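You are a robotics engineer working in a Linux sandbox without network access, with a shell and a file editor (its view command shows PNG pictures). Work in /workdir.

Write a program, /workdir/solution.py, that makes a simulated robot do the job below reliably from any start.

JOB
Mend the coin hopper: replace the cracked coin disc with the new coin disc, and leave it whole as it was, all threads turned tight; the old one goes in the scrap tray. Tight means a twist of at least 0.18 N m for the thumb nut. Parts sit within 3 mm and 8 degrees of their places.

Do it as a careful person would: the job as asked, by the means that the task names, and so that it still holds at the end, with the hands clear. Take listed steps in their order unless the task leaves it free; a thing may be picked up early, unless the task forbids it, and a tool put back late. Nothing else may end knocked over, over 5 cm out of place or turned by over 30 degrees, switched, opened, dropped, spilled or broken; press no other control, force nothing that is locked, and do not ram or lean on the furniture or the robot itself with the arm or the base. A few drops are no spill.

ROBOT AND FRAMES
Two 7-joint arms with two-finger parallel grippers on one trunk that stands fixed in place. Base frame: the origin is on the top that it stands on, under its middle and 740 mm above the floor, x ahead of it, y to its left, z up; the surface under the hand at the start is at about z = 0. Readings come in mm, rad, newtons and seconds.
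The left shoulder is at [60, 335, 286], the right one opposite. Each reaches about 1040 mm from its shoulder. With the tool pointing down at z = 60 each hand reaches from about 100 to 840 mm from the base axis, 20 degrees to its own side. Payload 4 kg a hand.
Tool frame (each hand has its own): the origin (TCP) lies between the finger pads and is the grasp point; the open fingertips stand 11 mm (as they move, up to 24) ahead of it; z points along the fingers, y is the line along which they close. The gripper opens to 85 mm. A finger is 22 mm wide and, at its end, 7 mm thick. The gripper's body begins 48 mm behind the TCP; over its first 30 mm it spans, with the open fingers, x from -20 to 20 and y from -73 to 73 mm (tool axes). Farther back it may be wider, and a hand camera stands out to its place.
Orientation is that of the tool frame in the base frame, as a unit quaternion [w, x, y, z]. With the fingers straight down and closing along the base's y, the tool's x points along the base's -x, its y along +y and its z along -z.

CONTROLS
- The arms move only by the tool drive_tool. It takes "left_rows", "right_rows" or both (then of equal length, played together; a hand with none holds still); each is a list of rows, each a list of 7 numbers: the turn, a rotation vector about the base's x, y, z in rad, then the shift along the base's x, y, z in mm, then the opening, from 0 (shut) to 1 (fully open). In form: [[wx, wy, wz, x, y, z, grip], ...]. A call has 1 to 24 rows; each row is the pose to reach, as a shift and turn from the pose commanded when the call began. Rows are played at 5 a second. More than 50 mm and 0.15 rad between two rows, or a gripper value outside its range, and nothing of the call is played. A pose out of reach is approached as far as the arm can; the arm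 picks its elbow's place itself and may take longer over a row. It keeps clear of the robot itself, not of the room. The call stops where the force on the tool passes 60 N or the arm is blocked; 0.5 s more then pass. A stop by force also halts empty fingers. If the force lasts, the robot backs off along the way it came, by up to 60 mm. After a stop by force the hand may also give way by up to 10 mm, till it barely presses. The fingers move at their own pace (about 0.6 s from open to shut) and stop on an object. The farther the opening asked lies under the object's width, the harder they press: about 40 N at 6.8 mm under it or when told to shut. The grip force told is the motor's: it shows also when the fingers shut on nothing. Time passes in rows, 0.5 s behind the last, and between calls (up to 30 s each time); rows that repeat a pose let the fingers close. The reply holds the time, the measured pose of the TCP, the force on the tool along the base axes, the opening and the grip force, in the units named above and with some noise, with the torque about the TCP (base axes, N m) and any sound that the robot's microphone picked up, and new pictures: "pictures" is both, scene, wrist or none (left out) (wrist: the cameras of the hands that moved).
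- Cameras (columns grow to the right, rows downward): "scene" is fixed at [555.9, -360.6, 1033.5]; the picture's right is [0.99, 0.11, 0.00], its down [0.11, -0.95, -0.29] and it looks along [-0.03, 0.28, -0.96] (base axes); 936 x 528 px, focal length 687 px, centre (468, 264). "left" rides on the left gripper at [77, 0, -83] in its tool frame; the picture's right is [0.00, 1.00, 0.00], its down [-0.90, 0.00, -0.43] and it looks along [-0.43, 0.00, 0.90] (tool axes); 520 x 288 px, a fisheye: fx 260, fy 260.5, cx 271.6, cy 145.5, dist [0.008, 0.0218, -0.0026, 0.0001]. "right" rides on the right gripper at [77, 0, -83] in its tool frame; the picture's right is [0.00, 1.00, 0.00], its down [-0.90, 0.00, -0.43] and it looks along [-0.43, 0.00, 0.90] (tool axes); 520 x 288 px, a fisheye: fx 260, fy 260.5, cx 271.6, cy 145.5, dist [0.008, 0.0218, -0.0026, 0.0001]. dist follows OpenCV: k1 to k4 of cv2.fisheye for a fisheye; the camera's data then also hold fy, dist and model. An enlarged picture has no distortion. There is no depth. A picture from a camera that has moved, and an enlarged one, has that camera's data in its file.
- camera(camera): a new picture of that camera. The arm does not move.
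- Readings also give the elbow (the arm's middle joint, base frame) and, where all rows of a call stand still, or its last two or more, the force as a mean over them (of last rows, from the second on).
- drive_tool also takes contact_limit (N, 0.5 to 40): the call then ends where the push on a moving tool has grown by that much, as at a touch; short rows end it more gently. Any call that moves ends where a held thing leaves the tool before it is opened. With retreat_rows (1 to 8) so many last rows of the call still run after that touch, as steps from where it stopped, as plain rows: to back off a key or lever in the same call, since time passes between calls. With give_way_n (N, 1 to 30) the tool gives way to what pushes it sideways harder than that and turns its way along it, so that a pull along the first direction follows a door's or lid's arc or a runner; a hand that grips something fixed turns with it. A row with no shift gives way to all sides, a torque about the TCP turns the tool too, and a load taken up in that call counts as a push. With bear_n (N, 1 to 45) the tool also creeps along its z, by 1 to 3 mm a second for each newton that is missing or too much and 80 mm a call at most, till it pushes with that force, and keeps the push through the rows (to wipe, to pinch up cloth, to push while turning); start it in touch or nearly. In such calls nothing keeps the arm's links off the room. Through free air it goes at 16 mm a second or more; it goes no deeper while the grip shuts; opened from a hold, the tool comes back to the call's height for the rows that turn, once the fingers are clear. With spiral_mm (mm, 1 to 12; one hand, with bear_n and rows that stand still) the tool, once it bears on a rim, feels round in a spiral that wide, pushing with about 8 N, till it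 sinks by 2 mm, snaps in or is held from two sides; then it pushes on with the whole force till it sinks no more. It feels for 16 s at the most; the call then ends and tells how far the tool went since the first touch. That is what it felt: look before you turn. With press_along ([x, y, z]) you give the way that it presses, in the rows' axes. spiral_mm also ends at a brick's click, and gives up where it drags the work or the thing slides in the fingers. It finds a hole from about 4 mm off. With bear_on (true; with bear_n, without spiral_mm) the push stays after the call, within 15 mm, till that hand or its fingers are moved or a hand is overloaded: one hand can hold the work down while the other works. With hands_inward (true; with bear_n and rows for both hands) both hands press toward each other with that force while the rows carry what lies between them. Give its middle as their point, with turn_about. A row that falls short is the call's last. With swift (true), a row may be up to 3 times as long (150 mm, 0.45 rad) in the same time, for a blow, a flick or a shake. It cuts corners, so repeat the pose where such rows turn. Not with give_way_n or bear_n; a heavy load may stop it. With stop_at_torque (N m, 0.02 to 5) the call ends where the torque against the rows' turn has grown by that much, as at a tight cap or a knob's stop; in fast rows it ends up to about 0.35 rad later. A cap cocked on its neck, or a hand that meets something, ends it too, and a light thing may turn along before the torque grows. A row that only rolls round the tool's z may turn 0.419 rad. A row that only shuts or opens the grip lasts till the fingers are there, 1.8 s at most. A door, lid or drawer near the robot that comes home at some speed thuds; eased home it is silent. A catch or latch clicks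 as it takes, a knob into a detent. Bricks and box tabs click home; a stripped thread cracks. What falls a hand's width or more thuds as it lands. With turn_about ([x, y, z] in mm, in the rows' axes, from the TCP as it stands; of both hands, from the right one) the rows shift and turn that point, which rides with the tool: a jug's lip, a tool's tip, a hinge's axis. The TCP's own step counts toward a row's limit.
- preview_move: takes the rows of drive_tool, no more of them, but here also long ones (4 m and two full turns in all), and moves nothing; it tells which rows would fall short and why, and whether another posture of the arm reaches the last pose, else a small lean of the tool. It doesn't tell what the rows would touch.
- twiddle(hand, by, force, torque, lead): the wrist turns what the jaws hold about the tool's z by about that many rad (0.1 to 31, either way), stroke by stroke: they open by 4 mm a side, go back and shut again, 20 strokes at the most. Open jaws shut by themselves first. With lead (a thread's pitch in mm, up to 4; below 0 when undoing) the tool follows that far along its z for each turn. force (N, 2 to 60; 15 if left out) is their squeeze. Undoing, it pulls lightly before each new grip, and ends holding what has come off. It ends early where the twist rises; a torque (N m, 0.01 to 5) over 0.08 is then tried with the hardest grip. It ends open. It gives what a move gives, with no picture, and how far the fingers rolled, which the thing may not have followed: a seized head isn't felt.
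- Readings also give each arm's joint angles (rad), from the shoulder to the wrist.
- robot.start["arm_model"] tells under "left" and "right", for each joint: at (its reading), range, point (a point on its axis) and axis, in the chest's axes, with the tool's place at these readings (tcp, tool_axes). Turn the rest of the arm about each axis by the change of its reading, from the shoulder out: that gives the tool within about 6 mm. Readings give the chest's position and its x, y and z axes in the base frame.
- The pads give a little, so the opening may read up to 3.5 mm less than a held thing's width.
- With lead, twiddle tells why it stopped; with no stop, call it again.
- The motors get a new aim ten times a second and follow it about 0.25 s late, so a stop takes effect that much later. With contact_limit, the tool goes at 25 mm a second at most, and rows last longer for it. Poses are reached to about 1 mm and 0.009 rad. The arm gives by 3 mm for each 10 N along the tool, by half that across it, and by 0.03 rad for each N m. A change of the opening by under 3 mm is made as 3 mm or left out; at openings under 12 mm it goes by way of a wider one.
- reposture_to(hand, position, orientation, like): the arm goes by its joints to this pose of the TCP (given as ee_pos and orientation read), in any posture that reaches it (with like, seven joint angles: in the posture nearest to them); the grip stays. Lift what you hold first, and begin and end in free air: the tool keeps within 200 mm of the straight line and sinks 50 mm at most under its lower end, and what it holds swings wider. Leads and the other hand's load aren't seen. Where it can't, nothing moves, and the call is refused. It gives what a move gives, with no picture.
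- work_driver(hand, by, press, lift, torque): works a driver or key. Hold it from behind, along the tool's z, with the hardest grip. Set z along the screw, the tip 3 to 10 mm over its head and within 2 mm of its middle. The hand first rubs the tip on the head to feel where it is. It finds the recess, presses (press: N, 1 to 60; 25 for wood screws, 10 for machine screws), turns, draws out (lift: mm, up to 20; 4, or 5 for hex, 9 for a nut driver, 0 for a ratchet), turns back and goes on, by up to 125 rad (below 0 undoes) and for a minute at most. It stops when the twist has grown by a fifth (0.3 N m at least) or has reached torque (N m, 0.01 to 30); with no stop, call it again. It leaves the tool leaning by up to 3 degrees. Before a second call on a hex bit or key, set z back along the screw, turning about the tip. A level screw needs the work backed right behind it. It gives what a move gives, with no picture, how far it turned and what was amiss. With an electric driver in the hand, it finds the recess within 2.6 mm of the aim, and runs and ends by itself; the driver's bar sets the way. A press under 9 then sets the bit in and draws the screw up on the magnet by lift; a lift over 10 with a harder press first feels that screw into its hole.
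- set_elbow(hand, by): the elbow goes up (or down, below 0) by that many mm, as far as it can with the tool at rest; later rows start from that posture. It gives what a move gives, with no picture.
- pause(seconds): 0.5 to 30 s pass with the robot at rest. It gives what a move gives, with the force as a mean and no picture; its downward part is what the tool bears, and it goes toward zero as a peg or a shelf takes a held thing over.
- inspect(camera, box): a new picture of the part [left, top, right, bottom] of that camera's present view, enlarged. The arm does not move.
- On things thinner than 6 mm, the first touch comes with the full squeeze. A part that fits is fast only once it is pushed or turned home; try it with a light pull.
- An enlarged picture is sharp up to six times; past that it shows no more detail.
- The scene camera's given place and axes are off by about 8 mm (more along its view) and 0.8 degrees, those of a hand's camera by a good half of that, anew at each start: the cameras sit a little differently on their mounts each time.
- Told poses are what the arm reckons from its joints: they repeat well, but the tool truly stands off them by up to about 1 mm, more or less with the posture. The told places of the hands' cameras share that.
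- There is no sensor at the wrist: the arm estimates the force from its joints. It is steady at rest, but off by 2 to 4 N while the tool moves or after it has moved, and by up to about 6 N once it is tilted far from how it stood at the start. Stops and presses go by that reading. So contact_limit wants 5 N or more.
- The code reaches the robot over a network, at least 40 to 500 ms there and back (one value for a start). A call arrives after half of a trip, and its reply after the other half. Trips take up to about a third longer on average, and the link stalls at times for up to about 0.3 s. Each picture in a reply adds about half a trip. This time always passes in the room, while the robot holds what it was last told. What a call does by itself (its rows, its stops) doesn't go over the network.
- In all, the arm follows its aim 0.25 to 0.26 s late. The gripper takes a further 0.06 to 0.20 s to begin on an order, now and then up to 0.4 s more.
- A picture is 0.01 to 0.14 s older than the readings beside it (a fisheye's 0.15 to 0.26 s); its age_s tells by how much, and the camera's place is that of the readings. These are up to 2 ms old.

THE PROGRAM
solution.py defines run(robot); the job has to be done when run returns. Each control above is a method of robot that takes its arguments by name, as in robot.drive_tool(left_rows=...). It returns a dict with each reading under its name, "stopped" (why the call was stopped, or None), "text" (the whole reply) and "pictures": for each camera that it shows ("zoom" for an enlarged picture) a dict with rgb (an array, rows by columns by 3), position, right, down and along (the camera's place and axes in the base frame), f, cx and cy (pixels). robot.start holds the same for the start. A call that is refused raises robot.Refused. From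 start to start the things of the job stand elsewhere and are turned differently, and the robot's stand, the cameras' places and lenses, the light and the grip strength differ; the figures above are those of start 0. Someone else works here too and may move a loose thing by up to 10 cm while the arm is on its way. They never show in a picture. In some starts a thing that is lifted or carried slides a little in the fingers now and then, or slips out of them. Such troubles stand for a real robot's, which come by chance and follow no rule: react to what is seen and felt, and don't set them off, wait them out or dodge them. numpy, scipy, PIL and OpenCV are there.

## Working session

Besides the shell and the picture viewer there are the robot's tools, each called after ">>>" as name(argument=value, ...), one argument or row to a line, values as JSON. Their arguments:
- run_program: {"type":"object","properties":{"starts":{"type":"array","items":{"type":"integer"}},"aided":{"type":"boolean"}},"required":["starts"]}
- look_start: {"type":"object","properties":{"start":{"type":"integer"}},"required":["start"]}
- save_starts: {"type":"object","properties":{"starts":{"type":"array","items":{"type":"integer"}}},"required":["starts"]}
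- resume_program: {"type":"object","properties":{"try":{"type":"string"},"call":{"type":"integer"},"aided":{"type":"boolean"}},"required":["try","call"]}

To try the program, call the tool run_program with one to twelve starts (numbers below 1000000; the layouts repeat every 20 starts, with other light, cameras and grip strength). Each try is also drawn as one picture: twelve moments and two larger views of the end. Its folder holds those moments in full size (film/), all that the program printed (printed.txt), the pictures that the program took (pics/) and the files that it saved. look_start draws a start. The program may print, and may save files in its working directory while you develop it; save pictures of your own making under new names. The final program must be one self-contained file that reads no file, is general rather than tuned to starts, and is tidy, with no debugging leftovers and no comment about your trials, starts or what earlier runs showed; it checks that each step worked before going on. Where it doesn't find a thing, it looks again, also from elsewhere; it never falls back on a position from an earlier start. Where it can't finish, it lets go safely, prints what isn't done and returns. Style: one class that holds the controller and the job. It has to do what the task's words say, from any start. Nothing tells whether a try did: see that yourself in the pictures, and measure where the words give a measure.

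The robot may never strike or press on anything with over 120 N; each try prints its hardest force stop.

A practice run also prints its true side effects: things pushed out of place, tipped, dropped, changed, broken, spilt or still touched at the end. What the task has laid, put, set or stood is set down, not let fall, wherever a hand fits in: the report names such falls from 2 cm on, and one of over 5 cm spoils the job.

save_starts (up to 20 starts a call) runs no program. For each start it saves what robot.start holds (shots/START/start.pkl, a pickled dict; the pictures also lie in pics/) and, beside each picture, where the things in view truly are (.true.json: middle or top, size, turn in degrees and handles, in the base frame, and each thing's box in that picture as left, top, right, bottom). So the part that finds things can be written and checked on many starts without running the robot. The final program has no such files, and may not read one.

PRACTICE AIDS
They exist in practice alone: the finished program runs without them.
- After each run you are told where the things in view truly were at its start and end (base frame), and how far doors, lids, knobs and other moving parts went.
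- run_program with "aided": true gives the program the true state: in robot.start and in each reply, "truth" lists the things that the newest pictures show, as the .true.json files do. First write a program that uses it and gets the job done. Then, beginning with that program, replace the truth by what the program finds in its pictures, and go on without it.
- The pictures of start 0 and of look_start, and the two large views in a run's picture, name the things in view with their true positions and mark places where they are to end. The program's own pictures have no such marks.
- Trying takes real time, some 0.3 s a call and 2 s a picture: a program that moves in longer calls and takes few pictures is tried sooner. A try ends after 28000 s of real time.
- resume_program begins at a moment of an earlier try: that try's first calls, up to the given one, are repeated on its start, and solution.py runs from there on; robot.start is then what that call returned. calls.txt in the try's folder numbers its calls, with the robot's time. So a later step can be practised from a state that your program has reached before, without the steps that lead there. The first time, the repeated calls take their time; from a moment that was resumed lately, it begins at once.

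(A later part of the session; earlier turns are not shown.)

```bash
cd /workdir && sed -n 520,1031p src/50_job.py
```

```text
            poses = upright_poses(worker, points + (part.tips + FINGERTIP) * UP, (-1.2, 0, 1.2))
            costs = self.dip_costs(worker, poses, part.opening, [part], HOVER).reshape(-1, 3).min(1)
            away += (np.maximum(0, np.abs(radius - 490) - 120) / 40) ** 2 + np.minimum(costs, 300)
        order, posture = np.argsort(away + cramped)[:60], resting(part, arm.hold)
        places = [frame(point, math.atan2(*(point - arm.shoulder)[1::-1]) + roll) @ posture
                  for point in points[order] for roll in np.arange(-2.4, 2.5, 0.6)]
        room = distance(solids, np.array([carry(place, outline(part)) for place in places])).min(1)
        extra = np.repeat(away[order], 9) + crowding(room)
        if lean_of(posture) > 1.5:
            tilts = (lean_of(posture) - TURN / 8) * np.array([-1, 1])
            righting = [self.place_costs(taker, part, inv(grip), places)
                        for tilt in tilts for grip in grips_from_above(part, posture, tilt)[::6]]
            extra += np.min(righting, axis=0, initial=300)
        place = self.bring_over(arm, places, 25, extra)
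        self.shunned.append(drum(frame(place[:3, 3]), 20, 0, 1))
        self.set_down(arm, place)
        self.shunned.clear()

    def set_down(self, arm, place):
        part = arm.held
        self.check_hold(arm, 0.6)
        goal = place @ inv(arm.hold)
        self.slide(arm, raised(goal, 9), 12, contact_limit=9)
        if not any(self.lower(arm, raised(goal, -depth), limit) and (arm.pose - goal)[2, 3] < 3
                   for depth, limit in ((4, 6), (9, 9))):
            raise InterruptedError(f"the {part.name} doesn't come to rest where it should")
        self.release(arm)
        part.pose = place
        if not self.measure(part, arm.name, 8):
            self.find(part, arm, lost=True)

    def release(self, arm):
        part, arm.held = arm.held, None
        part.pose = arm.pose @ arm.hold
        self.set_jaws(arm, part.opening)
        self.slide(arm, raised(backed(arm.aim, 28), HOVER - 28), 22, rest=2)
        self.trim(arm)

    def descend(self, arm, goal):
        """Bring the open fingers down round a part, feeling for anything in the way."""
        self.slide(arm, backed(goal, 28), rest=1)
        self.trim(arm)
        if self.lower(arm, goal, 8) and self.lower(arm, goal, 12):
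            raise InterruptedError("the fingers met something on their way down")
        self.settle(arm, goal, 1)

    def check_grip(self, arm, part):
        if not part.width - 3 < arm.width < part.width + 3:
            raise InterruptedError(f"the fingers aren't on the {part.name} as they should be")

    def check_hold(self, arm, most_lean):
        """Measure how the held part lies in the fingers."""
        part = arm.held
        view = self.zoom(arm.name, arm.pose @ arm.hold, part, 6) or self.picture(arm.name)
        tool = view.told @ inv(arm.mount)
        freedom = (2, 2, 3, 0.03, 0.03, 0.1)
        found = fit(view, part.shape, tool @ arm.hold, freedom, 2)
        if found.share < 0.6:
            pivots = [tool @ frame((0, 0, 18)) @ motion([0, 0, 0, 0, angle, 0]) @ frame((0, 0, -18))
                      @ arm.hold for angle in np.arange(-0.6, 0.61, 0.1)]
            poses = [turned for pose in pivots for turned in turned_copies(part.shape, pose, 0.2)]
            offsets = grid(12, 1.5)[:, [0, 2, 1]] @ tool[:3, :3].T
            found = max([found] + [fit(view, part.shape, pose, freedom, 2)
                                   for pose in search(view, part.shape, poses, offsets, 1.5)],
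                        key=lambda result: result.share)
        if found.share < 0.45:
            raise InterruptedError(f"the {part.name} isn't seen in the fingers")
        before, arm.hold = arm.hold, inv(tool) @ found.pose
        if lean_of(inv(before) @ arm.hold) > most_lean:
            raise InterruptedError(f"the {part.name} has slid in the fingers")

    # ------------------------------------------------------------ troubles

    def recover(self):
        """Free the hands, and find whatever has gone astray."""
        for arm in self.arms.values():
            if arm.held is None and arm.opening < 30:
                self.set_jaws(arm, np.clip(arm.width + 8, 35, FULL_OPENING))
            if arm.pose[2, 3] < 160:
                rise = min(60, 165 - arm.pose[2, 3])
                self.slide(arm, raised(arm.pose, rise), 15, contact_limit=40)
            if arm.held is not None:
                self.set_aside(arm, self.main)
        for part in self.parts():
            if part.lost and not self.find_on_hopper(part):
                self.find(part, self.main, lost=True)

    def find_on_hopper(self, part):
        """Look whether a part that was lost near its seat has fallen back onto it."""
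        arm, away = self.main, norm((part.pose - part.seat)[:2, 3])
        if away > 130:
            return False
        if away > 20 or gap(arm.pose, part.seat) > 170:
            self.travel(arm, self.vantage(arm, part.seat[:3, 3], 110))
        for height in range(0, self.entry_height(part) + 1, 12):
            pose = frame(part.seat[:3, 3] + height * UP, yaw_of(part.pose))
            found = self.sight(part, arm.name, pose, 8, LOOSE)[1]
            if found and found.share > 0.68 and norm((found.pose - part.seat)[:2, 3]) < 5:
                part.pose, part.seated, part.lost = found.pose, True, False
                return True
        return False

    def let_go(self):
        """End safely: nothing held, and the hands lifted clear."""
        for action in (self.recover, self.recover, self.withdraw) if self.main else ():
            try:
                action()
            except (InterruptedError, RuntimeError, self.robot.Refused) as trouble:
                print(f"Trouble: {trouble}.")

    # ------------------------------------------------------------ looking

    def picture(self, camera):
        reply = self.robot.camera(camera=camera)
        return self.view_of(camera, reply["pictures"][camera])

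    def view_of(self, camera, picture):
        view = make_view(picture, self.cameras[camera].correction)
        if camera in self.arms:
            arm = self.arms[camera]
            view.hidden = finger_blocks(view.told @ inv(arm.mount), arm.width)
        return view

    def zoom(self, camera, pose, thing, margin):
        """An enlarged picture of a thing at a pose, or None if the camera can't see there."""
        lens, arm = self.cameras[camera].lens, self.arms.get(camera)
        told = arm.pose @ arm.mount if arm else lens.told
        points = carry(pose, thing.shape.edges[::3, :3])
        points = (points[:, None] + margin * np.vstack([np.eye(3), -np.eye(3)])).reshape(-1, 3)
        pixels = project(lens, points, told @ self.cameras[camera].correction)
        if inside(lens, pixels).mean() < 0.4:
            return None
        size = np.array(lens.rgb.shape[1::-1])
        box = np.r_[np.maximum(pixels.min(0) - 3, 0), np.minimum(pixels.max(0) + 4, size - 1)]
        reply = self.robot.inspect(camera=camera, box=[int(value) for value in box])
        return self.view_of(camera, reply["pictures"]["zoom"])

    def sight(self, thing, camera, pose, reach, freedom):
        """A close look for a thing within some reach of a pose: the view and the fit, if good."""
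        view = self.zoom(camera, pose, thing, reach + 3)
        if view is None:
            return None, None
        for arm in self.arms.values():
            if arm.held is not None:
                view.hidden += [placed(solid, arm.pose @ arm.hold) for solid in arm.held.bulk]
        found = locate(view, thing.shape, pose, reach, freedom)
        good = found.share > (0.58 if freedom is TUMBLED else 0.45) and found.shown > 0.25
        return view, found if good else None

    def measure(self, thing, camera, reach, freedom=LYING):
        """Set a thing's pose right by a close look; tells whether it is there."""
        if not thing.seated and not lies_flat(thing.pose):
            freedom = TUMBLED
        found = self.sight(thing, camera, thing.pose, reach, freedom)[1]
        if found:
            thing.pose = found.pose
        return found is not None

    def spot(self, thing, camera, view, places):
        """Look for a thing among places in a wide picture, and make sure of it in close ones.

        The thing keeps the surest find that doesn't lie inside something else.
        """
        things, shape, step = self.things, thing.shape, max(3, thing.shape.step)
        reach, freedom = (14, TUMBLED) if thing.lost else (9, ROUGH)
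        others = self.solids([thing, things.bowl]) if thing.lost else bulk_of(things.leaflet)
        places = coloured_places(view, thing, places, [things.leaflet, things.tray, *self.parts()])
        places = in_sight(view, places, others)
        poses = turned_copies(shape, frame(yaw=0 if thing.pose is None else yaw_of(thing.pose)))
        for guess in search(view, shape, poses, places, step, 3, 40):
            close, found = self.sight(thing, camera, guess, reach, freedom)
            if not found or found.share < max(thing.sureness, 0.62 * (thing is things.hopper)):
                continue
            floor = lowest(shape, found.pose) if thing.lost and camera != "scene" else guess[2, 3]
            if floor < 8:
                floor = TRAY_FLOOR if thing.lost and self.over_tray(found.pose) else 0
            pose = grounded(close, shape, found.pose, floor)
            if distance(others, carry(pose, shape.height / 2 * UP)) > 8 - shape.radius / 3:
                thing.pose, thing.seen_by, thing.sureness = pose, camera, found.share
                if found.share > SURE or not thing.lost:
                    return

    def spot_leaflet(self, views):
        """Look for the leaflet on either side of the hopper, and trust the best view of it."""
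        leaflet, shape = self.things.leaflet, self.things.leaflet.shape
        sides = [turned_copies(shape, self.things.hopper.pose @ frame((0, y, 0), yaw), 0.4)
                 for y, yaw in ((170, 0), (-170, TURN / 2))]
        fits = [(fit(view, shape, pose, ROUGH, 7), camera) for camera, view in views.items()
                for poses in sides for pose in search(view, shape, poses, grid(200, 5), 5)]
        best, camera = max(fits, key=lambda entry: entry[0].share ** 2 * entry[0].shown)
        if best.share > 0.55 and best.shown > 0.3:
            leaflet.pose, leaflet.seen_by = grounded(views[camera], shape, best.pose), camera
        return leaflet.pose is not None

    def bench_places(self, thing):
        """Where a thing could lie: beside all that is known or, if it is lost, on the hopper."""
        offsets = grid(750, 3)
        offsets[(np.abs(offsets[:, :2]) < BODY[:2]).all(1), 2] = BODY[2] + 6 if thing.lost else 0
        places, skip = self.on_bench(offsets, 0), [thing, self.things.bowl, *self.assembly()[1:]]
        return places[distance(self.solids(skip), places + 12 * UP) > 6]

    def on_bench(self, offsets, margin):
        within = (offsets[:, :2] > BENCH[0] + margin) & (offsets[:, :2] < BENCH[1] - margin)
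        return carry(self.things.hopper.pose, offsets[within.all(1)])

    def find(self, thing, arm, lost=False):
        """Search the bench for a thing: from where the hand is, from the scene, then from above.

        A lost thing is easily mistaken, so an unsure find counts only after further looks.
        """
        hopper, thing.lost, thing.sureness = self.things.hopper, lost, 0
        places = self.bench_places(thing)
        posts = self.on_bench(grid(500, 220), 120)
        last = (hopper.pose if thing.pose is None else thing.pose)[:3, 3] * (1, 1, 0)
        posts = [None, last, *posts[np.argsort(norm(posts - last, axis=1))]]
        for number, post in enumerate(posts):
            if post is not None:
                pose = self.vantage(arm, post, 240)
                if pose is None:
                    continue
                self.travel(arm, pose, 0 if arm.held else FULL_OPENING)
            for camera in (arm.name, "scene") if number < 4 else (arm.name,):
                self.spot(thing, camera, self.picture(camera), places)
                if thing.sureness > lost * SURE * 0.9 ** number:
                    thing.lost = False
                    return
        raise RuntimeError(f"the {thing.name} can't be found")

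    def vantage(self, arm, point, height, rolls=np.arange(-2.4, 2.5, 0.8), aside=0):
        """A pose from which the hand camera has a good view of a point, if there is one."""
        points = [point + offset + UP * height * share
                  for offset in grid(200, 40) for share in (1, 0.8, 1.25)]
        poses = upright_poses(arm, points, rolls)
        seen = np.array([carry(inv(pose), point) for pose in poses])
        ahead, across = ((seen[:, :2] - (77, 0)) / (seen[:, 2:] + 83)).T
        costs = ((ahead + 0.3) / 0.22) ** 2 + ((across - aside) / 0.2) ** 2 \
            + 8 * np.abs(seen[:, 2] / height - 1) + self.costs(arm, poses, FULL_OPENING)
        costs[(ahead > -0.08) | (ahead < -0.95) | (np.abs(across) > 0.85)] = np.inf
        number = self.cheapest(arm, poses, costs, FULL_OPENING)
        return None if number is None else poses[number]

    def calibrate(self, arm, thing):
        """Find how the hand camera truly sits, from views of a thing with the hand rolled round."""
        camera, sightings = self.cameras[arm.name], []
        way = -1 if self.coordinates(arm)[3] < 0 else 1
        views = ((2.2, 1.0, 0.15), (0.75, 0.65, -0.15), (-0.75, 1.0, -0.15), (-2.2, 0.65, 0.15))
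        for roll, share, aside in views:
            pose = self.vantage(arm, thing.pose[:3, 3] + UP * thing.shape.height * 0.7, 170 * share,
                                way * roll + np.array([0, -0.35, 0.35]), aside)
            if pose is None:
                continue
            self.travel(arm, pose, FULL_OPENING)
            view, found = self.sight(thing, arm.name, thing.pose, 16 if sightings else 50, LOOSE)
            if found:
                sightings.append((view.told, inv(view.pose) @ found.pose))
                camera.correction, thing.pose, misfit = solve_hand_eye(
                    sightings, thing.pose, thing.shape)
        if len(sightings) < 2 or misfit > 6:
            raise InterruptedError(f"the views of the {thing.name} are too few or don't agree")
        arm.calibrated = True

    # ------------------------------------------------------------ keeping clear

    def parts(self):
        return [thing for thing in vars(self.things).values() if thing.width]

    def assembly(self):
        return [self.things.hopper] + [part for part in self.parts() if part.seated]

    def other(self, arm):
        return self.arms["left" if arm.name == "right" else "right"]

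    def solids(self, skip=()):
        """All that stands on the bench, but for what is skipped or held."""
        skip = [thing.name for thing in (*skip, *(arm.held for arm in self.arms.values())) if thing]
        solids = self.trunk + [solid for thing in vars(self.things).values()
                               if thing.name not in skip for solid in bulk_of(thing)]
        if self.things.leaflet.pose is not None:
            wall = self.things.hopper.pose @ frame((0, BENCH[1, 1], 0))
            solids.append(block(wall, (-1500, 0, 0), (1500, 500, 1000)))
        return solids

    def arm_solids(self, arm):
        wrist = carry(arm.pose, (0, 0, -HAND))
        return [rod(arm.shoulder, arm.elbow, 52), rod(arm.elbow, wrist, 52)] \
            + [block(arm.pose, ball[:3], ball[:3], ball[3]) for ball in hand_balls(arm.width)]

    def clearance(self, arm, poses, solids, opening, swings=(-0.5, 0.5), load=()):
        """The room round each ball of arm, hand and load; fingers and load need less of it."""
        middles, radii = body_balls(arm, poses, opening, swings, load)
        room = distance([solid for solid in solids if solid is not arm.column], middles) - radii
        return np.where(radii > 20, np.minimum(room, middles[..., 2] - radii + 10), 1.6 * room)

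    def costs(self, arm, poses, opening=36, swings=(-0.5, 0.5), skip=()):
        """How awkward poses are: cramped, near the end of the reach or far rolled."""
        reach = reach_left(arm, poses)
        costs = np.full(len(poses), np.inf)
        if (reach > 0).any():
            poses = poses[reach > 0]
            room = self.clearance(arm, poses, self.solids(skip), opening, swings).min(1)
            rolls = coordinates_of(arm, poses)[:, 3]
            costs[reach > 0] = np.where(room > 2, (np.maximum(0, 45 - room) / 9) ** 2, np.inf) \
                + (np.maximum(0, 45 - reach[reach > 0]) / 18) ** 2 + (rolls / 2) ** 2
        return costs

    def cheapest(self, arm, poses, costs, opening):
        """The number of the cheapest pose, if any; a tight way adds to it and to those like it."""
        tolls, tried = np.zeros(len(poses)), {}
        for _ in range(12):
            number = np.argmin(costs + tolls)
            if number in tried or not np.isfinite(costs[number] + tolls[number]):
                break
            route = self.route(arm, poses[number], opening)
            toll = (max(0, route.lack - 4) / 4) ** 2 if route else np.inf
            tolls[alike(poses, poses[number], 65)] = toll
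            tried[number] = costs[number] + tolls[number]
        return min((number for number in tried if np.isfinite(tried[number])), key=tried.get,
                   default=None)

    def park(self, arm, busy=()):
        """Lift an arm out of the way of the other's work on the hopper and at other poses."""
        things = self.things
        places = [thing.pose[:3, 3] * (1, 1, 0) + 150 * UP
                  for thing in (things.first_nut, things.second_nut, things.new, things.tray)
                  if thing.pose is not None]
        self.unwind(arm)
        self.go_aloft(arm, [*upright_poses(self.other(arm), places, [0]), *busy])

    def go_aloft(self, arm, busy):
        """Lift a hand to a place near by that is clear of the other arm at some poses."""
        other = self.other(arm)
        work = body_balls(other, np.array(busy), 60, (-0.9, 0.9))[0].reshape(-1, 3)
        roll = np.clip(self.coordinates(arm)[3], -2.6, 2.6)
        poses = poses_at(arm, np.array([(bearing, FOREARM + 80, PARKED, roll, 0, 0)
                                        for bearing in np.arange(-1.5, 1.55, 0.1)]))
        middles = body_balls(arm, poses, arm.opening, (0,))[0]
        apart = norm(middles[:, :, None] - work, axis=-1).min((1, 2))
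        costs = self.costs(arm, poses, arm.opening, (-0.15, 0.15)) \
            + (np.maximum(0, 300 - apart) / 40) ** 2 \
            + norm(poses[:, :3, 3] - arm.pose[:3, 3], axis=1) / 200
        self.raise_elbow(arm, 25)
        for pose in poses[costs.argsort()][:np.isfinite(costs).sum()]:
            route = self.route(arm, pose, arm.opening, self.arm_solids(other))
            if route:
                self.take_route(arm, route, arm.opening)
                return self.raise_elbow(arm, 25)
        raise InterruptedError(f"the {arm.name} arm can't make way")

    def unwind(self, arm):
        """Turn the joints of a shoulder back if they have gone round."""
        if arm.joints[1] > 0 and abs(arm.joints[2]) < 2.2:
            return
        self.go_aloft(arm, [self.other(arm).pose])
        bearing, _, _, roll = self.coordinates(arm)[:4] * arm.side
        self.read(self.robot.reposture_to(
            hand=arm.name, position=arm.pose[:3, 3].tolist(),
            orientation=np.roll(Rotation.from_matrix(arm.pose[:3, :3]).as_quat(), 1).tolist(),
            like=[float(bearing), 0.25, 0, 1.3, 0, 1.6, float(roll)]))
        arm.aim = arm.pose

    def draw_in(self, arm, roll):
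        """Lift a hand and draw it in towards its shoulder, which is safe on an unknown bench."""
        now = self.coordinates(arm)
        high = np.array([now[0], min(now[1], 540), PARKED, *now[3:]])
        self.follow(arm, leg_poses(arm, now, high))
        self.follow(arm, leg_poses(arm, high, np.array([now[0], 320, PARKED, roll, 0, 0])), rest=2)

    # ------------------------------------------------------------ moving

    def coordinates(self, arm):
        """The hand's present coordinates; the last joint tells how far round it has rolled."""
        now = coordinates_of(arm, arm.pose[None])[0]
        joint = arm.joints[6] * arm.side
        now[3] = joint + wrap(now[3] - joint)
        return now

    def travel(self, arm, goal, opening=None):
        """Go to a pose through free air, once the other arm is out of the way."""
        if goal is None:
            raise InterruptedError("there is no place for the hand")
        self.unwind(arm)
        other, opening = self.other(arm), arm.opening if opening is None else opening
        room = self.clearance(arm, np.array([goal, raised(goal, 100)]), self.arm_solids(other), 60)
        if other.pose[2, 3] < PARKED - 50 or room.min() < 50:
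            self.park(other, [goal])
        route = self.route(arm, goal, opening, self.arm_solids(other))
        barred = None if route else self.route(arm, goal, opening)
        if barred:
            self.park(other, [goal, *np.vstack(barred.legs)[::3]])
            route = self.route(arm, goal, opening, self.arm_solids(other))
        if not route:
            raise InterruptedError("there is no clear way for the arm")
        self.take_route(arm, route, opening)

    def take_route(self, arm, route, opening):
        """Follow a route; the jaws open only on its last leg."""
        arm.opening = min(opening, arm.opening)
        for leg in route.legs[:-1]:
            self.follow(arm, leg, route.most_roll)
        arm.opening = opening
        self.follow(arm, route.legs[-1], route.most_roll, rest=2)

    def route(self, arm, goal, opening, obstacles=()):
        """The lowest way with room enough, or else the one that lacks the least, if any."""
        solids, opening = [*self.solids(), *obstacles], max(arm.width, opening)
        load = carry(arm.hold, outline(arm.held)) if arm.held else ()

        def room(poses, swing):
            return np.c_[self.clearance(arm, poses, solids, opening, (-swing, swing), load),
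                         20 * reach_left(arm, poses) + 30].min(0)

        ends = np.array([arm.pose, goal])
        needed, wanted = np.minimum(2, room(ends, 0.1) - 5), np.minimum(25, room(ends, 0.5) - 2)
        best = None
        for corners in ways(self.coordinates(arm), coordinates_of(arm, goal[None])[0]):
            legs = [leg_poses(arm, *pair) for pair in zip(corners, corners[1:])
                    if np.abs(np.subtract(*pair) * (400, 1, 1, 100, 100, 100)).max() > 0.3]
            poses = np.vstack([[arm.pose], *legs, [goal]])
            poses = np.vstack([poses, (poses[1:] + poses[:-1]) / 2])
            lack = (wanted - room(poses, 0.5)).max()
            if (not best or lack < best.lack - 3) and (room(poses, 0.1) > needed).all():
                roomy = (room(poses, 1.1) > wanted).all()
                best = Record(legs=legs or [[goal]], most_roll=1.4 if roomy else 0.55, lack=lack)
                if lack < 0:
                    break
        return best

    def follow(self, arm, poses, most_roll=0.55, rest=0):
        """Pass through poses, raising the elbow again wherever rolling the hand has swung it."""
        batch = []
        for number, pose in enumerate(poses, 1):
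            batch.append(pose)
            rolled = wrap(coordinates_of(arm, pose[None])[0, 3] - self.coordinates(arm)[3])
            if number == len(poses) or len(batch) == 20 or abs(rolled) > most_roll:
                self.play(arm, batch + [pose] * rest * (number == len(poses)))
                self.raise_elbow(arm)
                self.trim(arm)
                batch = []

    def raise_elbow(self, arm, slack=60):
        """Bring the elbow back to the top of its circle, where it has swung aside."""
        for _ in range(3):
            (angle, radius), before = elbow_swing(arm), arm.elbow
            if abs(angle) * radius > slack:
                self.read(self.robot.set_elbow(hand=arm.name, by=300))
            if norm(arm.elbow - before) < 5:
                return

    def slide(self, arm, goal, step=42, rest=0, **options):
        """Go straight to a pose."""
        count = math.ceil(max(gap(arm.aim, goal) / step, norm(turn_between(arm.aim, goal)) / 0.13))
        count = min(max(count, 1), 24 - rest)
        poses = between(arm.aim, goal, np.arange(1, count + 1) / count)
        return self.play(arm, poses + [goal] * rest, **options)

    def lower(self, arm, goal, limit):
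        """Go down to a pose by feel; tells whether something has held the hand up."""
        stopped = self.slide(arm, goal, 4, contact_limit=limit)["stopped"]
        if not stopped and (arm.pose - goal)[2, 3] < 1.8:
            return False
        self.ease(arm)
        return True

    def ease(self, arm):
        """Take the push off a hand that is held up."""
        if (arm.pose - arm.aim)[2, 3] > 1:
            self.play(arm, [raised(arm.aim, (arm.pose - arm.aim)[2, 3] - 0.3)])

    def settle(self, arm, goal, tolerance):
        """Go to a pose close by, and correct what the arm falls short."""
        for _ in range(4):
            if gap(arm.pose, goal) > tolerance or norm(turn_between(arm.pose, goal)) > 0.015:
                self.slide(arm, goal, 12, rest=1)
                self.trim(arm)

    def trim(self, arm):
        """In free air, count a part of what the hand is off its aim as lasting."""
        arm.aim = between(arm.aim, arm.pose, [0.4])[0]

    def set_jaws(self, arm, opening):
        arm.opening = opening
        self.play(arm, [arm.aim])

    def play(self, arm, poses, **options):
        """Pass through poses, and notice a lost part or a stop that wasn't asked for."""
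        rows = [[*turn_between(arm.aim, pose), *(pose - arm.aim)[:3, 3], arm.opening / FULL_OPENING]
                for pose in poses]
        reply = self.read(self.robot.drive_tool(**{f"{arm.name}_rows": np.array(rows).tolist()},
                                                **options))
        self.snapped |= "snap" in str(reply.get("heard"))
        short = "out of reach" in reply["text"]
        arm.aim = arm.pose if reply["stopped"] or short or "bear_n" in options else poses[-1]
        part = arm.held
        if part is not None and arm.width < max(2, part.width - 8):
            arm.held, part.pose, part.seated, part.lost = None, arm.pose @ arm.hold, False, True
            raise InterruptedError(f"the {part.name} slipped out of the fingers")
        if (short or reply["stopped"]) and not options:
            raise InterruptedError(reply["stopped"] or f"the {arm.name} arm falls short")
        return reply

    def read(self, reply):
        for name, arm in self.arms.items():
            w, x, y, z = reply[f"{name}_orientation"]
            turn = Rotation.from_quat([x, y, z, w]).as_rotvec()
            arm.pose = motion([*reply[f"{name}_ee_pos"], *turn])
            arm.width, arm.torque = reply[f"{name}_grip_width"], reply[f"{name}_torque"]
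            arm.joints, arm.elbow = reply[f"{name}_joint angles"], np.array(reply[f"{name}_elbow"])
        return reply


def run(robot):
    HopperRepair(robot).run()
```

```bash
cd /workdir && cat dev/tile.py; python3 - <<'E'
from PIL import Image
import glob
fs=['536_zoom','543_zoom','558_scene','560_left','561_zoom','557_left']
W=Image.new('RGB',(1500,800))
for i,f in enumerate(fs):
    im=Image.open(f'/workdir/runs/050_start313/pics/{f}.png').convert('RGB'); im.thumbnail((500,400)); 
    W.paste(im,((i%3)*500,(i//3)*400))
W.save('/tmp/t.png')
E
```

```text
import sys,glob
from PIL import Image
# tile.py run:num ...
L=[a.split(':') for a in sys.argv[1:]]
L=[(r,int(n)) for r,ns in L for n in ns.split(',')]
W=Image.new('RGB',(1260,(len(L)+2)//3*280))
for i,(r,n) in enumerate(L):
    f=[g for g in sorted(glob.glob(f'/workdir/runs/{r}/pics/*.png'),key=lambda g:int(g.split('/')[-1].split('_')[0])) if '/000_' not in g][n-1:n]
    if not f: print('none',r,n); continue
    im=Image.open(f[0]); s=min(420/im.size[0],280/im.size[1]); W.paste(im.resize((int(im.size[0]*s),int(im.size[1]*s))),(i%3*420,i//3*280))
W.save('/workdir/v.png')
```

View /tmp/t.png

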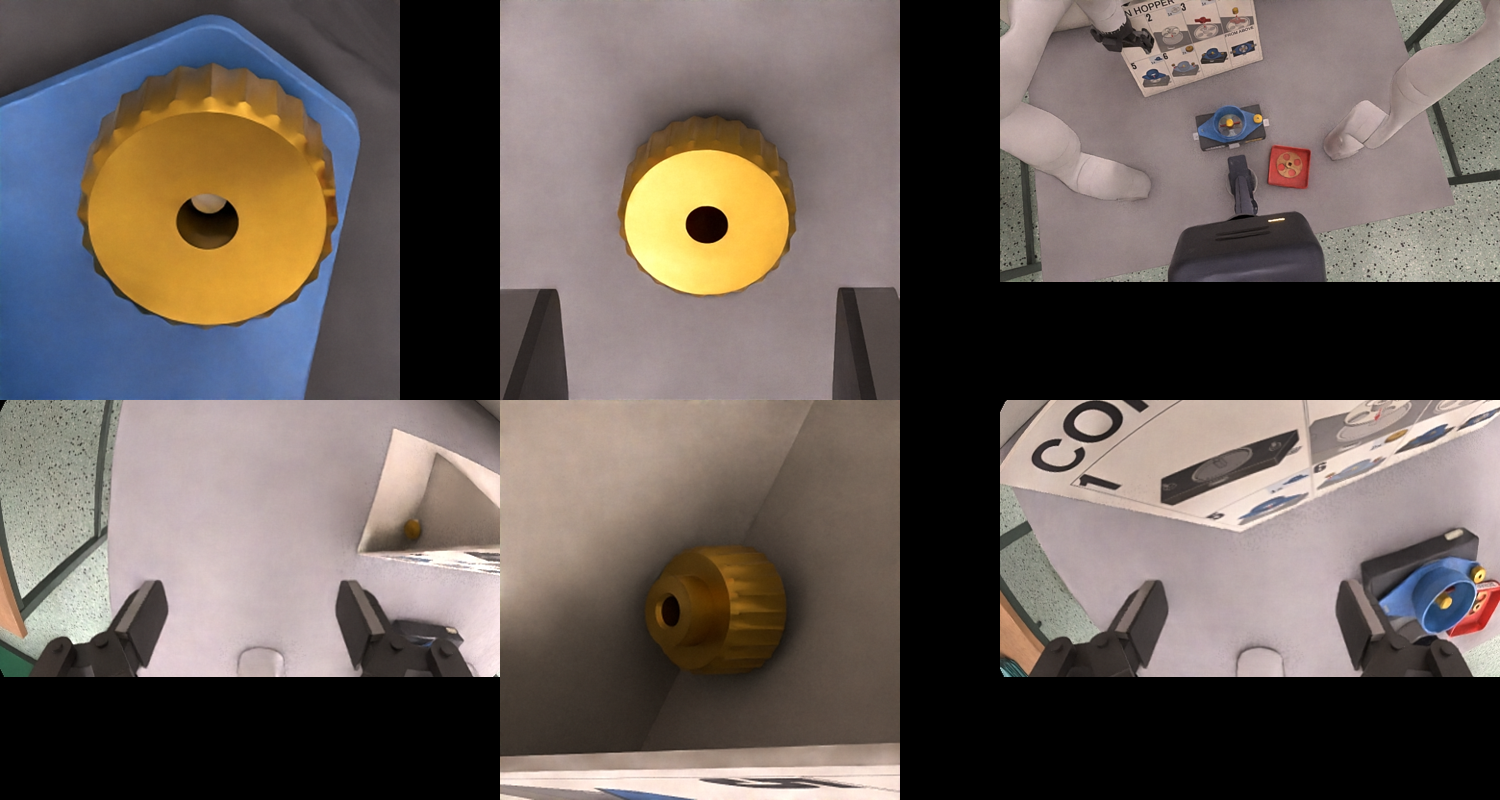

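```bash
cd /workdir && cat src/40_arm.py && grep -n "leaflet" -A12 src/20_shapes.py | head -80 && cat dev/mock.py && cat dev/mockall.sh
```

```text
# ---------------------------------------------------------------- the arm's build
# A hand's coordinates are the bearing and distance of the TCP from the shoulder, its height, the
# roll of the tool (zero with the hand camera outward) and the tool's lean about its x and y.

def poses_at(arm, coordinates):
    bearing, radius, height, roll = coordinates[:, :4].T
    poses = np.tile(ORIGIN, (len(coordinates), 1, 1))
    poses[:, :3, :3] = (Rotation.from_rotvec(np.outer(bearing + roll, UP))
                        * Rotation.from_rotvec(np.c_[coordinates[:, 4:], 0 * roll])).as_matrix()
    poses[:, :3, 3] = np.c_[arm.shoulder[0] + radius * np.cos(bearing),
                            arm.shoulder[1] + radius * np.sin(bearing), height]
    return poses @ DOWN


def coordinates_of(arm, poses):
    out = poses[:, :3, 3] - arm.shoulder
    bearing = np.arctan2(out[:, 1], out[:, 0])
    axes = poses @ DOWN
    yaw = np.arctan2(axes[:, 1, 0] - axes[:, 0, 1], axes[:, 0, 0] + axes[:, 1, 1])
    lean = (Rotation.from_rotvec(np.outer(-yaw, UP))
            * Rotation.from_matrix(axes[:, :3, :3])).as_rotvec()
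    return np.c_[bearing, np.hypot(out[:, 0], out[:, 1]), poses[:, 2, 3], wrap(yaw - bearing),
                 lean[:, :2]]


def upright_poses(arm, points, rolls):
    """Poses with the fingers straight down: every point at every roll."""
    coordinates = coordinates_of(arm, np.array([frame(point) @ DOWN for point in points]))
    coordinates = np.repeat(coordinates, len(rolls), axis=0)
    coordinates[:, 3] = np.tile(rolls, len(points))
    return poses_at(arm, coordinates)


def elbow_circle(arm, poses):
    """The wrist, and the circle on which the elbow may lie: its middle, upward and side radius."""
    wrist = poses[:, :3, 3] - HAND * poses[:, :3, 2]
    span = np.clip(norm(wrist - arm.shoulder, axis=1, keepdims=True), 150, UPPER_ARM + FOREARM - 1)
    axis = unit(wrist - arm.shoulder)
    along = (UPPER_ARM ** 2 - FOREARM ** 2 + span ** 2) / (2 * span)
    upward = unit(UP - axis * axis[:, 2:]) * np.sqrt(UPPER_ARM ** 2 - along ** 2)
    return wrist, arm.shoulder + axis * along, upward, np.cross(axis, upward)


def elbow_swing(arm):
    """By what angle the elbow has swung from the top of its circle, and the circle's radius."""
    _, middle, upward, sideways = elbow_circle(arm, arm.pose[None])
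    out = arm.elbow - middle[0]
    return math.atan2(out @ sideways[0], out @ upward[0]), norm(upward)


def reach_left(arm, poses):
    """How far poses lie within the reach of the arm with its elbow up; joint angles count as mm.

    The elbow has to stay ahead of the shoulder: going round that winds its joints up.
    """
    wrist, middle, upward, _ = elbow_circle(arm, poses)
    span, upper_arm = norm(wrist - arm.shoulder, axis=1), middle + upward - arm.shoulder
    forearm, tool = unit(wrist - middle - upward), poses[:, :3, 2]
    hinge = unit(np.cross(forearm, tool))
    bend = np.arccos(np.clip((forearm * tool).sum(1), -1, 1))
    twist = (hinge * unit(np.cross(upper_arm, forearm))).sum(1)
    roll = np.arccos(np.clip(-(hinge * poses[:, :3, 1]).sum(1), -1, 1))
    heading = unit((wrist - arm.shoulder)[:, :2])
    bearing = np.abs(np.arctan2(heading[:, 1], heading[:, 0]))
    ahead = (upper_arm[:, :2] * heading).sum(1)
    return np.min([span - 252, 730 - span, ahead - 20, 200 * (2.0 - bend), 200 * (bend - 0.2),
                   200 * (twist - 0.3), np.maximum(100 * (2.95 - roll), -1), 200 * (2.4 - bearing)],
                  axis=0)


def hand_balls(opening):
    """Balls that fill the hand, as rows of a middle in the tool's axes and a radius."""
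    half, tip = opening / 2, fingertip(opening)
    sides = [(0, half + 3, tip - 9, 9), (0, half + 7, tip - 27, 12), (0, half + 17, tip - 47, 18),
             (0, 50, -58, 25), (55, 24, -152, 28)]
    middle = [(86, 0, -96, 23), (60, 0, -118, 18), (-38, 0, -110, 26), (0, 0, -85, 42)] \
        + [(0, 0, z, 47) for z in (-130, -190, -250, -310)]
    return np.vstack([np.repeat(sides, 2, axis=0) * np.tile([[1, 1, 1, 1], [1, -1, 1, 1]], (5, 1)),
                      middle])


def fingertip(opening):
    return np.interp(opening, [36, 60, FULL_OPENING], [FINGERTIP, 20, 11])


def body_balls(arm, poses, opening, swings, load=()):
    """Balls that fill the hand, what it carries and the arm, with the elbow swung sideways."""
    local = np.vstack([hand_balls(opening), *[np.r_[point, 0] for point in load]])
    middles = [local[:, :3] @ poses[:, :3, :3].transpose(0, 2, 1) + poses[:, None, :3, 3]]
    wrist, middle, upward, sideways = elbow_circle(arm, poses)
    for swing in swings:
        elbow = middle + upward * math.cos(swing) + sideways * math.sin(swing)
        middles += [(elbow + (end - elbow) * share)[:, None]
                    for end, first in ((wrist, 0), (arm.shoulder, 0.2))
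                    for share in np.linspace(first, 0.77, 4)]
    return np.concatenate(middles, axis=1), np.r_[local[:, 3], [48] * 8 * len(swings)]


def finger_blocks(tool, width):
    """The fingers, as they cover things from the hand camera."""
    half, tip = width / 2, fingertip(width)
    return [block(side, low, high) for side in (tool, tool @ frame(yaw=TURN / 2))
            for low, high in (((-11.5, half, tip - 38), (11.5, half + 8, tip + 0.5)),
                              ((-14, half + 3, -60), (14, half + 30, tip - 9)))]


def mast_solids():
    """The camera mast between the arms."""
    return [drum(ORIGIN, 50, 0, 55), block(ORIGIN, (-115, -28, 50), (73, 28, 112)),
            rod((-20, 0, 110), (-200, 0, 930), 20), rod((-170, -90, 930), (-170, 90, 930), 70)]


def make_arm(name):
    shoulder = np.array(SHOULDER[name], float)
    return Record(name=name, shoulder=shoulder, side=-np.sign(shoulder[1]),
                  column=rod(shoulder * (1, 1, 0), shoulder, 62),
                  held=None, hold=None, opening=FULL_OPENING, calibrated=False)


def between(start, end, shares):
    """Poses on the straight way from one pose to another."""
    shift, turn = (end - start)[:3, 3], turn_between(start, end)
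    turned = [motion([0, 0, 0, *turn * share]) @ start for share in shares]
    for pose, share in zip(turned, shares):
        pose[:3, 3] = start[:3, 3] + shift * share
    return turned


def leg_poses(arm, start, end):
    """Poses at a row's spacing on the way between two sets of hand coordinates."""
    change = np.abs(end - start)
    length = math.hypot(change[0] * max(start[1], end[1]), *change[1:3])
    turn = abs((end - start)[[0, 3]].sum()) + norm(change[4:])
    count = math.ceil(max(length / 42, turn / 0.13, change[3] / 0.2))
    return poses_at(arm, np.linspace(start, end, max(count, 1) + 1)[1:])


def lifted(place, height):
    """Hand coordinates lifted to a height, and drawn in or out to stay within reach there."""
    if height < place[2] + 3:
        return place
    wrist = height + HAND - SHOULDER["left"][2]
    nearest = 35 + math.sqrt(max(FOREARM ** 2 - (UPPER_ARM - wrist) ** 2, 0))
    farthest = math.sqrt(722 ** 2 - wrist ** 2) + HAND * math.sin(norm(place[4:]))
    return np.r_[place[0], np.clip(place[1], nearest, farthest), height, place[3:]]


def ways(start, end):
    """Ways between two sets of hand coordinates, as their corners: straight, then ever higher."""
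    yield [start, end]
    low, high = sorted((start[2], end[2]))
    levels = np.array([110, 140, 165, 200, 250, 320, 380])
    for height in (high, *levels[levels > high], *levels[(levels > low) & (levels < high)][::-1]):
        first, last = lifted(start, height), lifted(end, height)
        yield [start, first, last, end]
        for detour in (-70, 70, -150, 150):
            yield [start, first, (first + last) / 2 + (0, detour, 0, 0, 0, 0), last, end]
        for across, outward, _ in grid(25, 25) if height in (165, 250) else ():
            clear = start + (across / start[1], outward, 0, -across / start[1], 0, 0)
            yield [start, clear, lifted(clear, height), last, end]
114:def leaflet_shape():
115:    """The outline and ruling of the leaflet's page, which leans back from its front foot."""
116-    strokes = [((x, 0), (x, 304)) for x in (-210, 210)] \
117-        + [((x, 8), (x, 277)) for x in (-101, 0, 101)] \
118-        + [((-210, y), (210, y)) for y in (0, 304)] + [((-202, 143.5), (202, 143.5))] \
119-        + [((113, y), (188, y)) for y in (50.5, 89.7)] \
120-        + [((x, 50), (x, 90)) for x in (113.3, 188.3)] \
121-        + [((-101, 218), (0, 189)), ((0, 210), (101, 181.5)), ((101, 200.5), (202, 172))]
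122-    edges = np.vstack([line((*a, 0), (*b, 0), spacing=9) for a, b in strokes])
123-    edges = carry(motion([0, 0, 0, PAGE_LEAN, 0, 0]), edges.reshape(-1, 3)).reshape(-1, 9)
124-    return Record(edges=edges, solids=[], colour=None, period=TURN, radius=260, height=265, step=5)
125-
126-
127-def make_things():
--
164:        leaflet=thing("leaflet", "leaflet", leaflet_shape(),
165-                      [block(page, (-212, 0, -4), (212, 307, 2)),
166-                       block(ORIGIN, (-212, 0, 0), (212, 195, 3))]),
167-        tray=thing("scrap tray", "tray", tray_shape(),
168-                   [block(frame(yaw=yaw), (59, -63, 0), (63, 63, 35))
169-                    for yaw in np.arange(4) * TURN / 4]),
170-        new=disc("new coin disc", "white"), old=disc("cracked coin disc", "tan"),
171-        stirrer=thing("stirrer", "stirrer", stirrer, stirrer.solids, 3, 36, 24,
172-                      rescue=by_faces(14, 26, 0.89)),
173-        cap=thing("spindle cap", "cap", cap_shape(), [drum(ORIGIN, 11, 0, 19)], 3, 35, 22,
174-                  rescue=by_faces(19, 19, TURN / 4)),
175-        bowl=thing("bowl", "bowl", bowl_shape(),
176-                   [drum(ORIGIN, 51, 0, 54), block(ORIGIN, (-102, -16, 0), (102, 16, 4)),
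exec(open('/workdir/dev/dl.py').read())
import traceback
def trunk_solids(): return mast_solids()+[rod((x,y,0),(x,y,z),50) for x,y,z in SHOULDER.values()]
class Refused(Exception): pass
def world_of(s):
    T=truth0(s); g=lambda n:[t for t in T if t['name']==n]
    P=lambda t,z:frame((*t.get('centre',t.get('top'))[:2],z),math.radians(t['yaw']))
    W={}
    H=P(g('hopper bowl')[0],0)
    L=g('coin hopper leaflet')[0]; L=P(L,0)@frame((0,-96,0))
    if carry(inv(H),L[:3,3])[1]<0: H=H@frame(yaw=math.pi)
    W['hopper']=H; W['leaflet']=L
    TR={13:(19,-157),15:(79,-120),19:(224,-189)}
    tr=g('scrap'); W['scrap tray']=P(tr[0],0) if tr else frame((*TR[s%20],0))
    W['new coin disc']=P(g('coin disc')[0],0)
    for n,k,x in (('cracked coin disc','disc',0),('stirrer','stirrer',0),('spindle cap','cap',0),('bowl','bowl',0),('first thumb nut','nut',88),('second thumb nut','nut',-88)):
        W[n]=H@frame((x,0,SEAT[k]))
    return W
class Mock:
    Refused=Refused
    def __init__(s,n,seed=None):
        s.start=pickle.load(open(f'/workdir/shots/{n if os.path.exists("/workdir/shots/%d"%n) else n%20}/start.pkl','rb')); s.W=world_of(n); s.t=0; s.calls=0; s.pics=0
        s.unfit={}; s.A={}; s.log=[]; s.warn=[]; s.things={t.name:t for t in vars(make_things()).values()}
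        for a in SHOULDER:
            w,x,y,z=s.start[a+'_orientation']
            s.A[a]=Record(name=a,shoulder=np.array(SHOULDER[a],float),pose=motion([*s.start[a+'_ee_pos'],*Rotation.from_quat([x,y,z,w]).as_rotvec()]),width=85,held=None,hold=None,roll=s.start[a+'_joint angles'][6]*(1 if a=='right' else -1),tz=0,swing=0)
        s.thread={'first thumb nut':0,'second thumb nut':0}; s.minroom={}; s.minreach=(1e3,); s.trace=[]
    def reply(s,stopped=None,text=''):
        r={'stopped':stopped,'text':text,'t':s.t,'pictures':{}}; s.calls+=1; s.t+=0.3
        for a,A in s.A.items():
            q=Rotation.from_matrix(A.pose[:3,:3]).as_quat()
            _,m,u,sd=elbow_circle(A,A.pose[None])
            r.update({a+'_ee_pos':list(A.pose[:3,3]),a+'_orientation':[q[3],*q[:3]],a+'_grip_width':A.width,a+'_torque':[0,0,A.tz],a+'_wrist_force':[0,0,0],a+'_joint angles':[0,.5,0,0,0,0]+[A.roll*(1 if a=='right' else -1)],a+'_elbow':list((m+u*math.cos(A.swing)+sd*math.sin(A.swing))[0])})
        return r
    def pause(s,seconds): s.t+=seconds; return s.reply()
    def reposture_to(s,**k): s.t+=5; return s.reply()
    def set_elbow(s,hand,by): s.t+=1.5; s.A[hand].swing=s.A[hand].swing*.5; return s.reply()
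    def support(s,name,pose):
        k=s.things[name].kind; H=s.W['hopper']; p=carry(inv(H),pose[:3,3])
        if k=='nut':
            if min(norm(p[:2]-(x,0)) for x in (88,-88))<3: return 64
        elif norm(p[:2])<3: return SEAT[k]
        if np.abs(carry(inv(s.W['scrap tray']),pose[:3,3])[:2]).max()<60: return 4
        return 0
    def drive_tool(s,left_rows=None,right_rows=None,**o):
        A=s.A['left' if left_rows else 'right']; rows=np.array(left_rows or right_rows)
        assert 1<=len(rows)<=24,len(rows)
        P0=A.pose.copy(); prev=P0; stopped=None; text=''; s.t+=0.5
        for r in rows:
            P=motion([0,0,0,*r[:3]])@P0; P[:3,3]=P0[:3,3]+r[3:6]
            d=gap(P,prev); w=turn_between(prev,P); pure=norm(np.cross(w,P[:3,2]))<0.01
            assert d<=50 and norm(w)<=(0.419 if pure else 0.15),(d,w)
            s.t+=max(.2,d/25 if 'contact_limit' in o else 0)
            op=r[6]*85
            if A.held and op>s.things[A.held].width+1:
                n=A.held; A.held=None; A.tz=0
                drop=s.W[n][2,3]-s.support(n,s.W[n])
                if drop>3 and s.thread.get(n,99)>6: s.warn.append(f'drop {n} {drop:.0f}')
            if not A.held:
                for n,t in s.things.items():
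                    if t.width and op<t.width-1<A.width:
                        tip=carry(inv(s.W[n])@A.pose,(0,0,24))
                        if abs(norm(tip[:2])-t.aside)<(12 if abs(A.pose[2,2])<.99 else 4) and abs(tip[2]-t.tips)<(9 if abs(A.pose[2,2])<.99 or t.kind=='nut' else 5) and not (n in('cracked coin disc','new coin disc','stirrer') and any(o_ is not n and norm(s.W[o_][:2,3]-s.W[n][:2,3])<3 and 0<s.W[o_][2,3]-s.W[n][2,3]<20 and o_!='bowl' for o_ in s.W)):
                            A.held=n; A.hold=inv(A.pose)@s.W[n]; break
            A.width=s.things[A.held].width if A.held else op
            if A.held:
                n=A.held; Q=P@A.hold
                if n in s.thread and s.support(n,s.W[n])==64 and s.W[n][2,3]<=64.5 and (s.thread[n]<6 or w[2]<-.01):
                    s.thread[n]=min(s.thread[n],6)+w[2]/TURN
                    if s.thread[n]<=0: s.thread[n]=0; A.tz=0.45 if op<5 else 0.25
                    s.W[n][2,3]=58+min(6,s.thread[n])
                    if P[2,3]-prev[2,3]>1 and abs(w[2])<.01 and s.thread[n]<6:
                        stopped='force'; 
                        if 'contact_limit' not in o: s.warn.append('pull on nut')
                    A.hold=inv(P)@s.W[n]
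                else:
                    z=s.support(n,Q)
                    if Q[2,3]<z-1e-6 and P[2,3]<prev[2,3]:
                        if 'contact_limit' not in o and Q[2,3]<z-1: s.warn.append(f'ram {n} {Q[2,3]-z:.1f}')
                        P=raised(P,z-Q[2,3]); stopped='force' if o else None
                        if n=='spindle cap' and o.get('contact_limit',0)>13: text='heard: snap'
                    s.W[n]=P@A.hold
            A.pose=P; prev=P
            c=coordinates_of(A,P[None])[0]; dr=wrap(c[3]-A.roll); A.roll+=dr; A.swing=np.clip(A.swing+.5*dr,-1.35,1.35)
            if abs(A.roll)>3.05: s.warn.append(f'roll {A.roll:.2f} {A.name} call {s.calls}')
            rl=reach_left(A,P[None])[0]; s.minreach=min(s.minreach,(round(rl),s.calls,A.name))
            B=s.A['left' if A.name=='right' else 'right']
            mb,rb=body_balls(B,B.pose[None],B.width,(0,))
            sol=trunk_solids()+[placed(b,s.W[n]) for n,t in s.things.items() for b in t.bulk if n in('leaflet',)]+[block(ORIGIN,m,m,r_) for m,r_ in zip(mb[0],rb)] if s.check else []
            if sol:
                m,r_=body_balls(A,P[None],A.width,(A.swing,A.swing) if abs(A.swing)<.3 else (-abs(A.swing),abs(A.swing)))
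                for key,so in (('trunk',sol[:4]+[sol[5 if A.name=='left' else 4]]),('leaf',sol[6:8]+[block(s.W['hopper'],(-700,455,0),(700,500,900))]),('arm',sol[8:])):
                    d_=(distance(so,m)-r_)[0]; s.minroom[key]=min(s.minroom.get(key,(1e3,)),(round(d_.min()),s.calls,A.name[0],int(d_.argmin()),round(float(A.swing),1)))
            s.trace.append((s.calls,A.name,P[:3,3].copy(),A.roll))
            if stopped: break
        r=s.reply(stopped,text)
        if o.get('bear_n',0)>25 and not A.held: r['heard']='snap'
        return r
    check=True
class Sim(HopperRepair):
    def cam(self,camera):
        v=Record(**vars(self.cameras[camera].lens))
        if camera in self.arms: v.told=self.arms[camera].pose@self.arms[camera].mount
        v.pose=v.told; return v
    def picture(self,camera): self.robot.pics+=1; self.robot.t+=.4; return self.cam(camera)
    def shown(self,thing,camera):
        v=self.cam(camera); P=self.robot.W[thing.name]; pts=carry(P,thing.shape.edges[::5,:3])
        ok=inside(v,project(v,pts))&(carry(inv(v.pose),pts)[:,2]>0)
        if camera=='scene':
            for a in self.arms.values():
                rays=pts[:,None]+(v.pose[:3,3]-pts)[:,None]*np.linspace(0,.8,30)[:,None]
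                ok&=distance(self.arm_solids(a),rays).min(1)>0
        else:
            a=self.arms[camera]; rays=pts[:,None]+(v.pose[:3,3]-pts)[:,None]*np.linspace(0,.9,40)[:,None]
            ok&=distance(finger_blocks(a.pose,a.width),rays).min(1)>0
        return ok.mean()
    def spot(self,thing,camera,view,places):
        if self.shown(thing,camera)>.5:
            thing.pose,thing.seen_by,thing.sureness=self.robot.W[thing.name].copy(),camera,1; return True
        return False
    def spot_leaflet(self,views):
        self.things.leaflet.pose,self.things.leaflet.seen_by=self.robot.W['leaflet'],'scene'; return True
    def sight(self,thing,camera,pose,reach,freedom=LYING):
        P=self.robot.W[thing.name].copy(); self.robot.pics+=1; self.robot.t+=.4
        sh=self.shown(thing,camera)
        if thing.shape.period: P=P@frame(yaw=round(wrap(yaw_of(pose)-yaw_of(P))/thing.shape.period)*thing.shape.period)
        else: P=P@frame(yaw=wrap(yaw_of(pose)-yaw_of(P)))
        if sh<.5: self.robot.warn.append(f'view {thing.name} {sh:.2f}')
        return self.cam(camera),Record(pose=P,share=1,shown=sh) if sh>.3 and norm((P-pose)[:2,3])<reach+2 else None
    def unfitness(self,arm):
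        c=super().unfitness(arm); self.robot.unfit[arm.name[0]]=round(float(c),1)
        return c-float(os.environ.get('BIAS_'+arm.name[0].upper(),0))
    def check_hold(self,arm,most_lean): self.robot.pics+=1; self.robot.t+=.4
    def attempt(self,title,step,arguments):
        t=time.process_time(); c=self.robot.calls; t0=self.robot.t
        if self.robot.mover: self.robot.mover(title)
        super().attempt(title,step,arguments)
        self.robot.log.append((title,round(time.process_time()-t,1),self.robot.calls-c,round(self.robot.t-t0)))
    def set_down(self,arm,place):
        self.robot.log.append(('   down',arm.name,arm.held.name,place[:2,3].round(),round(math.degrees(lean_of(arm.pose@DOWN)))))
        super().set_down(arm,place)
    def park(self,arm,*busy):
        super().park(arm,*busy); self.robot.log.append(('park',self.robot.calls,arm.name,arm.pose[:3,3].round(),self.coordinates(arm)[[0,1,3]].round(1)))
    def travel(self,arm,goal,opening=None):
        try: super().travel(arm,goal,opening)
        except InterruptedError:
            if '-d' in sys.argv:
                print([f.name for f in traceback.extract_stack()[-5:]],arm.name,arm.held and arm.held.name,self.coordinates(arm),coordinates_of(arm,goal[None]),arm.pose[:3,3],goal[:3,3])
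                P=np.array([arm.pose,goal]); print(reach_left(arm,P)); print(self.clearance(arm,P,self.solids()+self.arm_solids(self.other(arm)),36).round())
                print({t.name:t.pose[:2,3] for t in vars(self.things).values()}); sys.argv.remove('-d')
            raise
Mock.mover=None
if __name__=='__main__':
    import io,contextlib
    verbose='-v' in sys.argv
    for n in [int(a) for a in sys.argv[1:] if a.isdigit()]:
        R=Mock(n); J=Sim(R); out=io.StringIO(); t=time.process_time()
        if '-m' in sys.argv:
            rng=np.random.default_rng(n)
            def mover(title):
                for key,name in (('fit the new','new coin disc'),('lay the','scrap tray'),('fit the stirrer','stirrer'),('fit the bowl','bowl'),('fit the first','first thumb nut')):
                    if title.startswith(key) and rng.random()<.5:
                        for _ in range(50):
                            a=rng.uniform(0,TURN); P=frame(rng.uniform(40,100)*np.array([math.cos(a),math.sin(a),0]))@R.W[name]@frame(yaw=rng.uniform(-.5,.5))
                            sol=trunk_solids()+[placed(b,R.W[m]) for m,t_ in R.things.items() if m!=name for b in t_.bulk]+[drum(R.W['scrap tray'],60,0,30)]*(name!='scrap tray')
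                            if distance(sol,carry(P,outline(R.things[name]))).min()>12: R.W[name]=P; R.log.append(('   moved',name,P[:2,3].round())); break
            R.mover=mover
        with contextlib.redirect_stdout(out):
            try: J.run()
            except Exception: print(traceback.format_exc())
        print(f'== {n} {J.main and J.main.name} {list(R.unfit.values())} t {R.t:.0f} cpu {time.process_time()-t:.0f}',*[f'{k}{v}'.replace("'","").replace(" ","") for k,v in R.minroom.items() if v[0]<40],'reach',R.minreach[0] if R.minreach[0]>-2 else R.minreach,'parks',[str(l[3][:2]) for l in R.log if l[0]=='park'],*R.warn[:6],flush=True)
        print('\n'.join(l for l in out.getvalue().split('\n') if l and not l.startswith('Done')))
        for l in R.log:
            if verbose or '-p' in sys.argv and l[0]=='park' or l[0].startswith('   ') and (l[0]=='   moved' or l[1]!=J.main.name or l[4]>25): print('  ',*l)
cd /workdir; B=${B:-0}
(timeout 570 python3 dev/mock.py $(seq $B $((B+9))) "$@" > /tmp/a.txt &  timeout 570 python3 dev/mock.py $(seq $((B+10)) $((B+19))) "$@" > /tmp/b.txt; wait); cat /tmp/a.txt /tmp/b.txt | grep -v "is mended" | uniq | cut -c1-240
```

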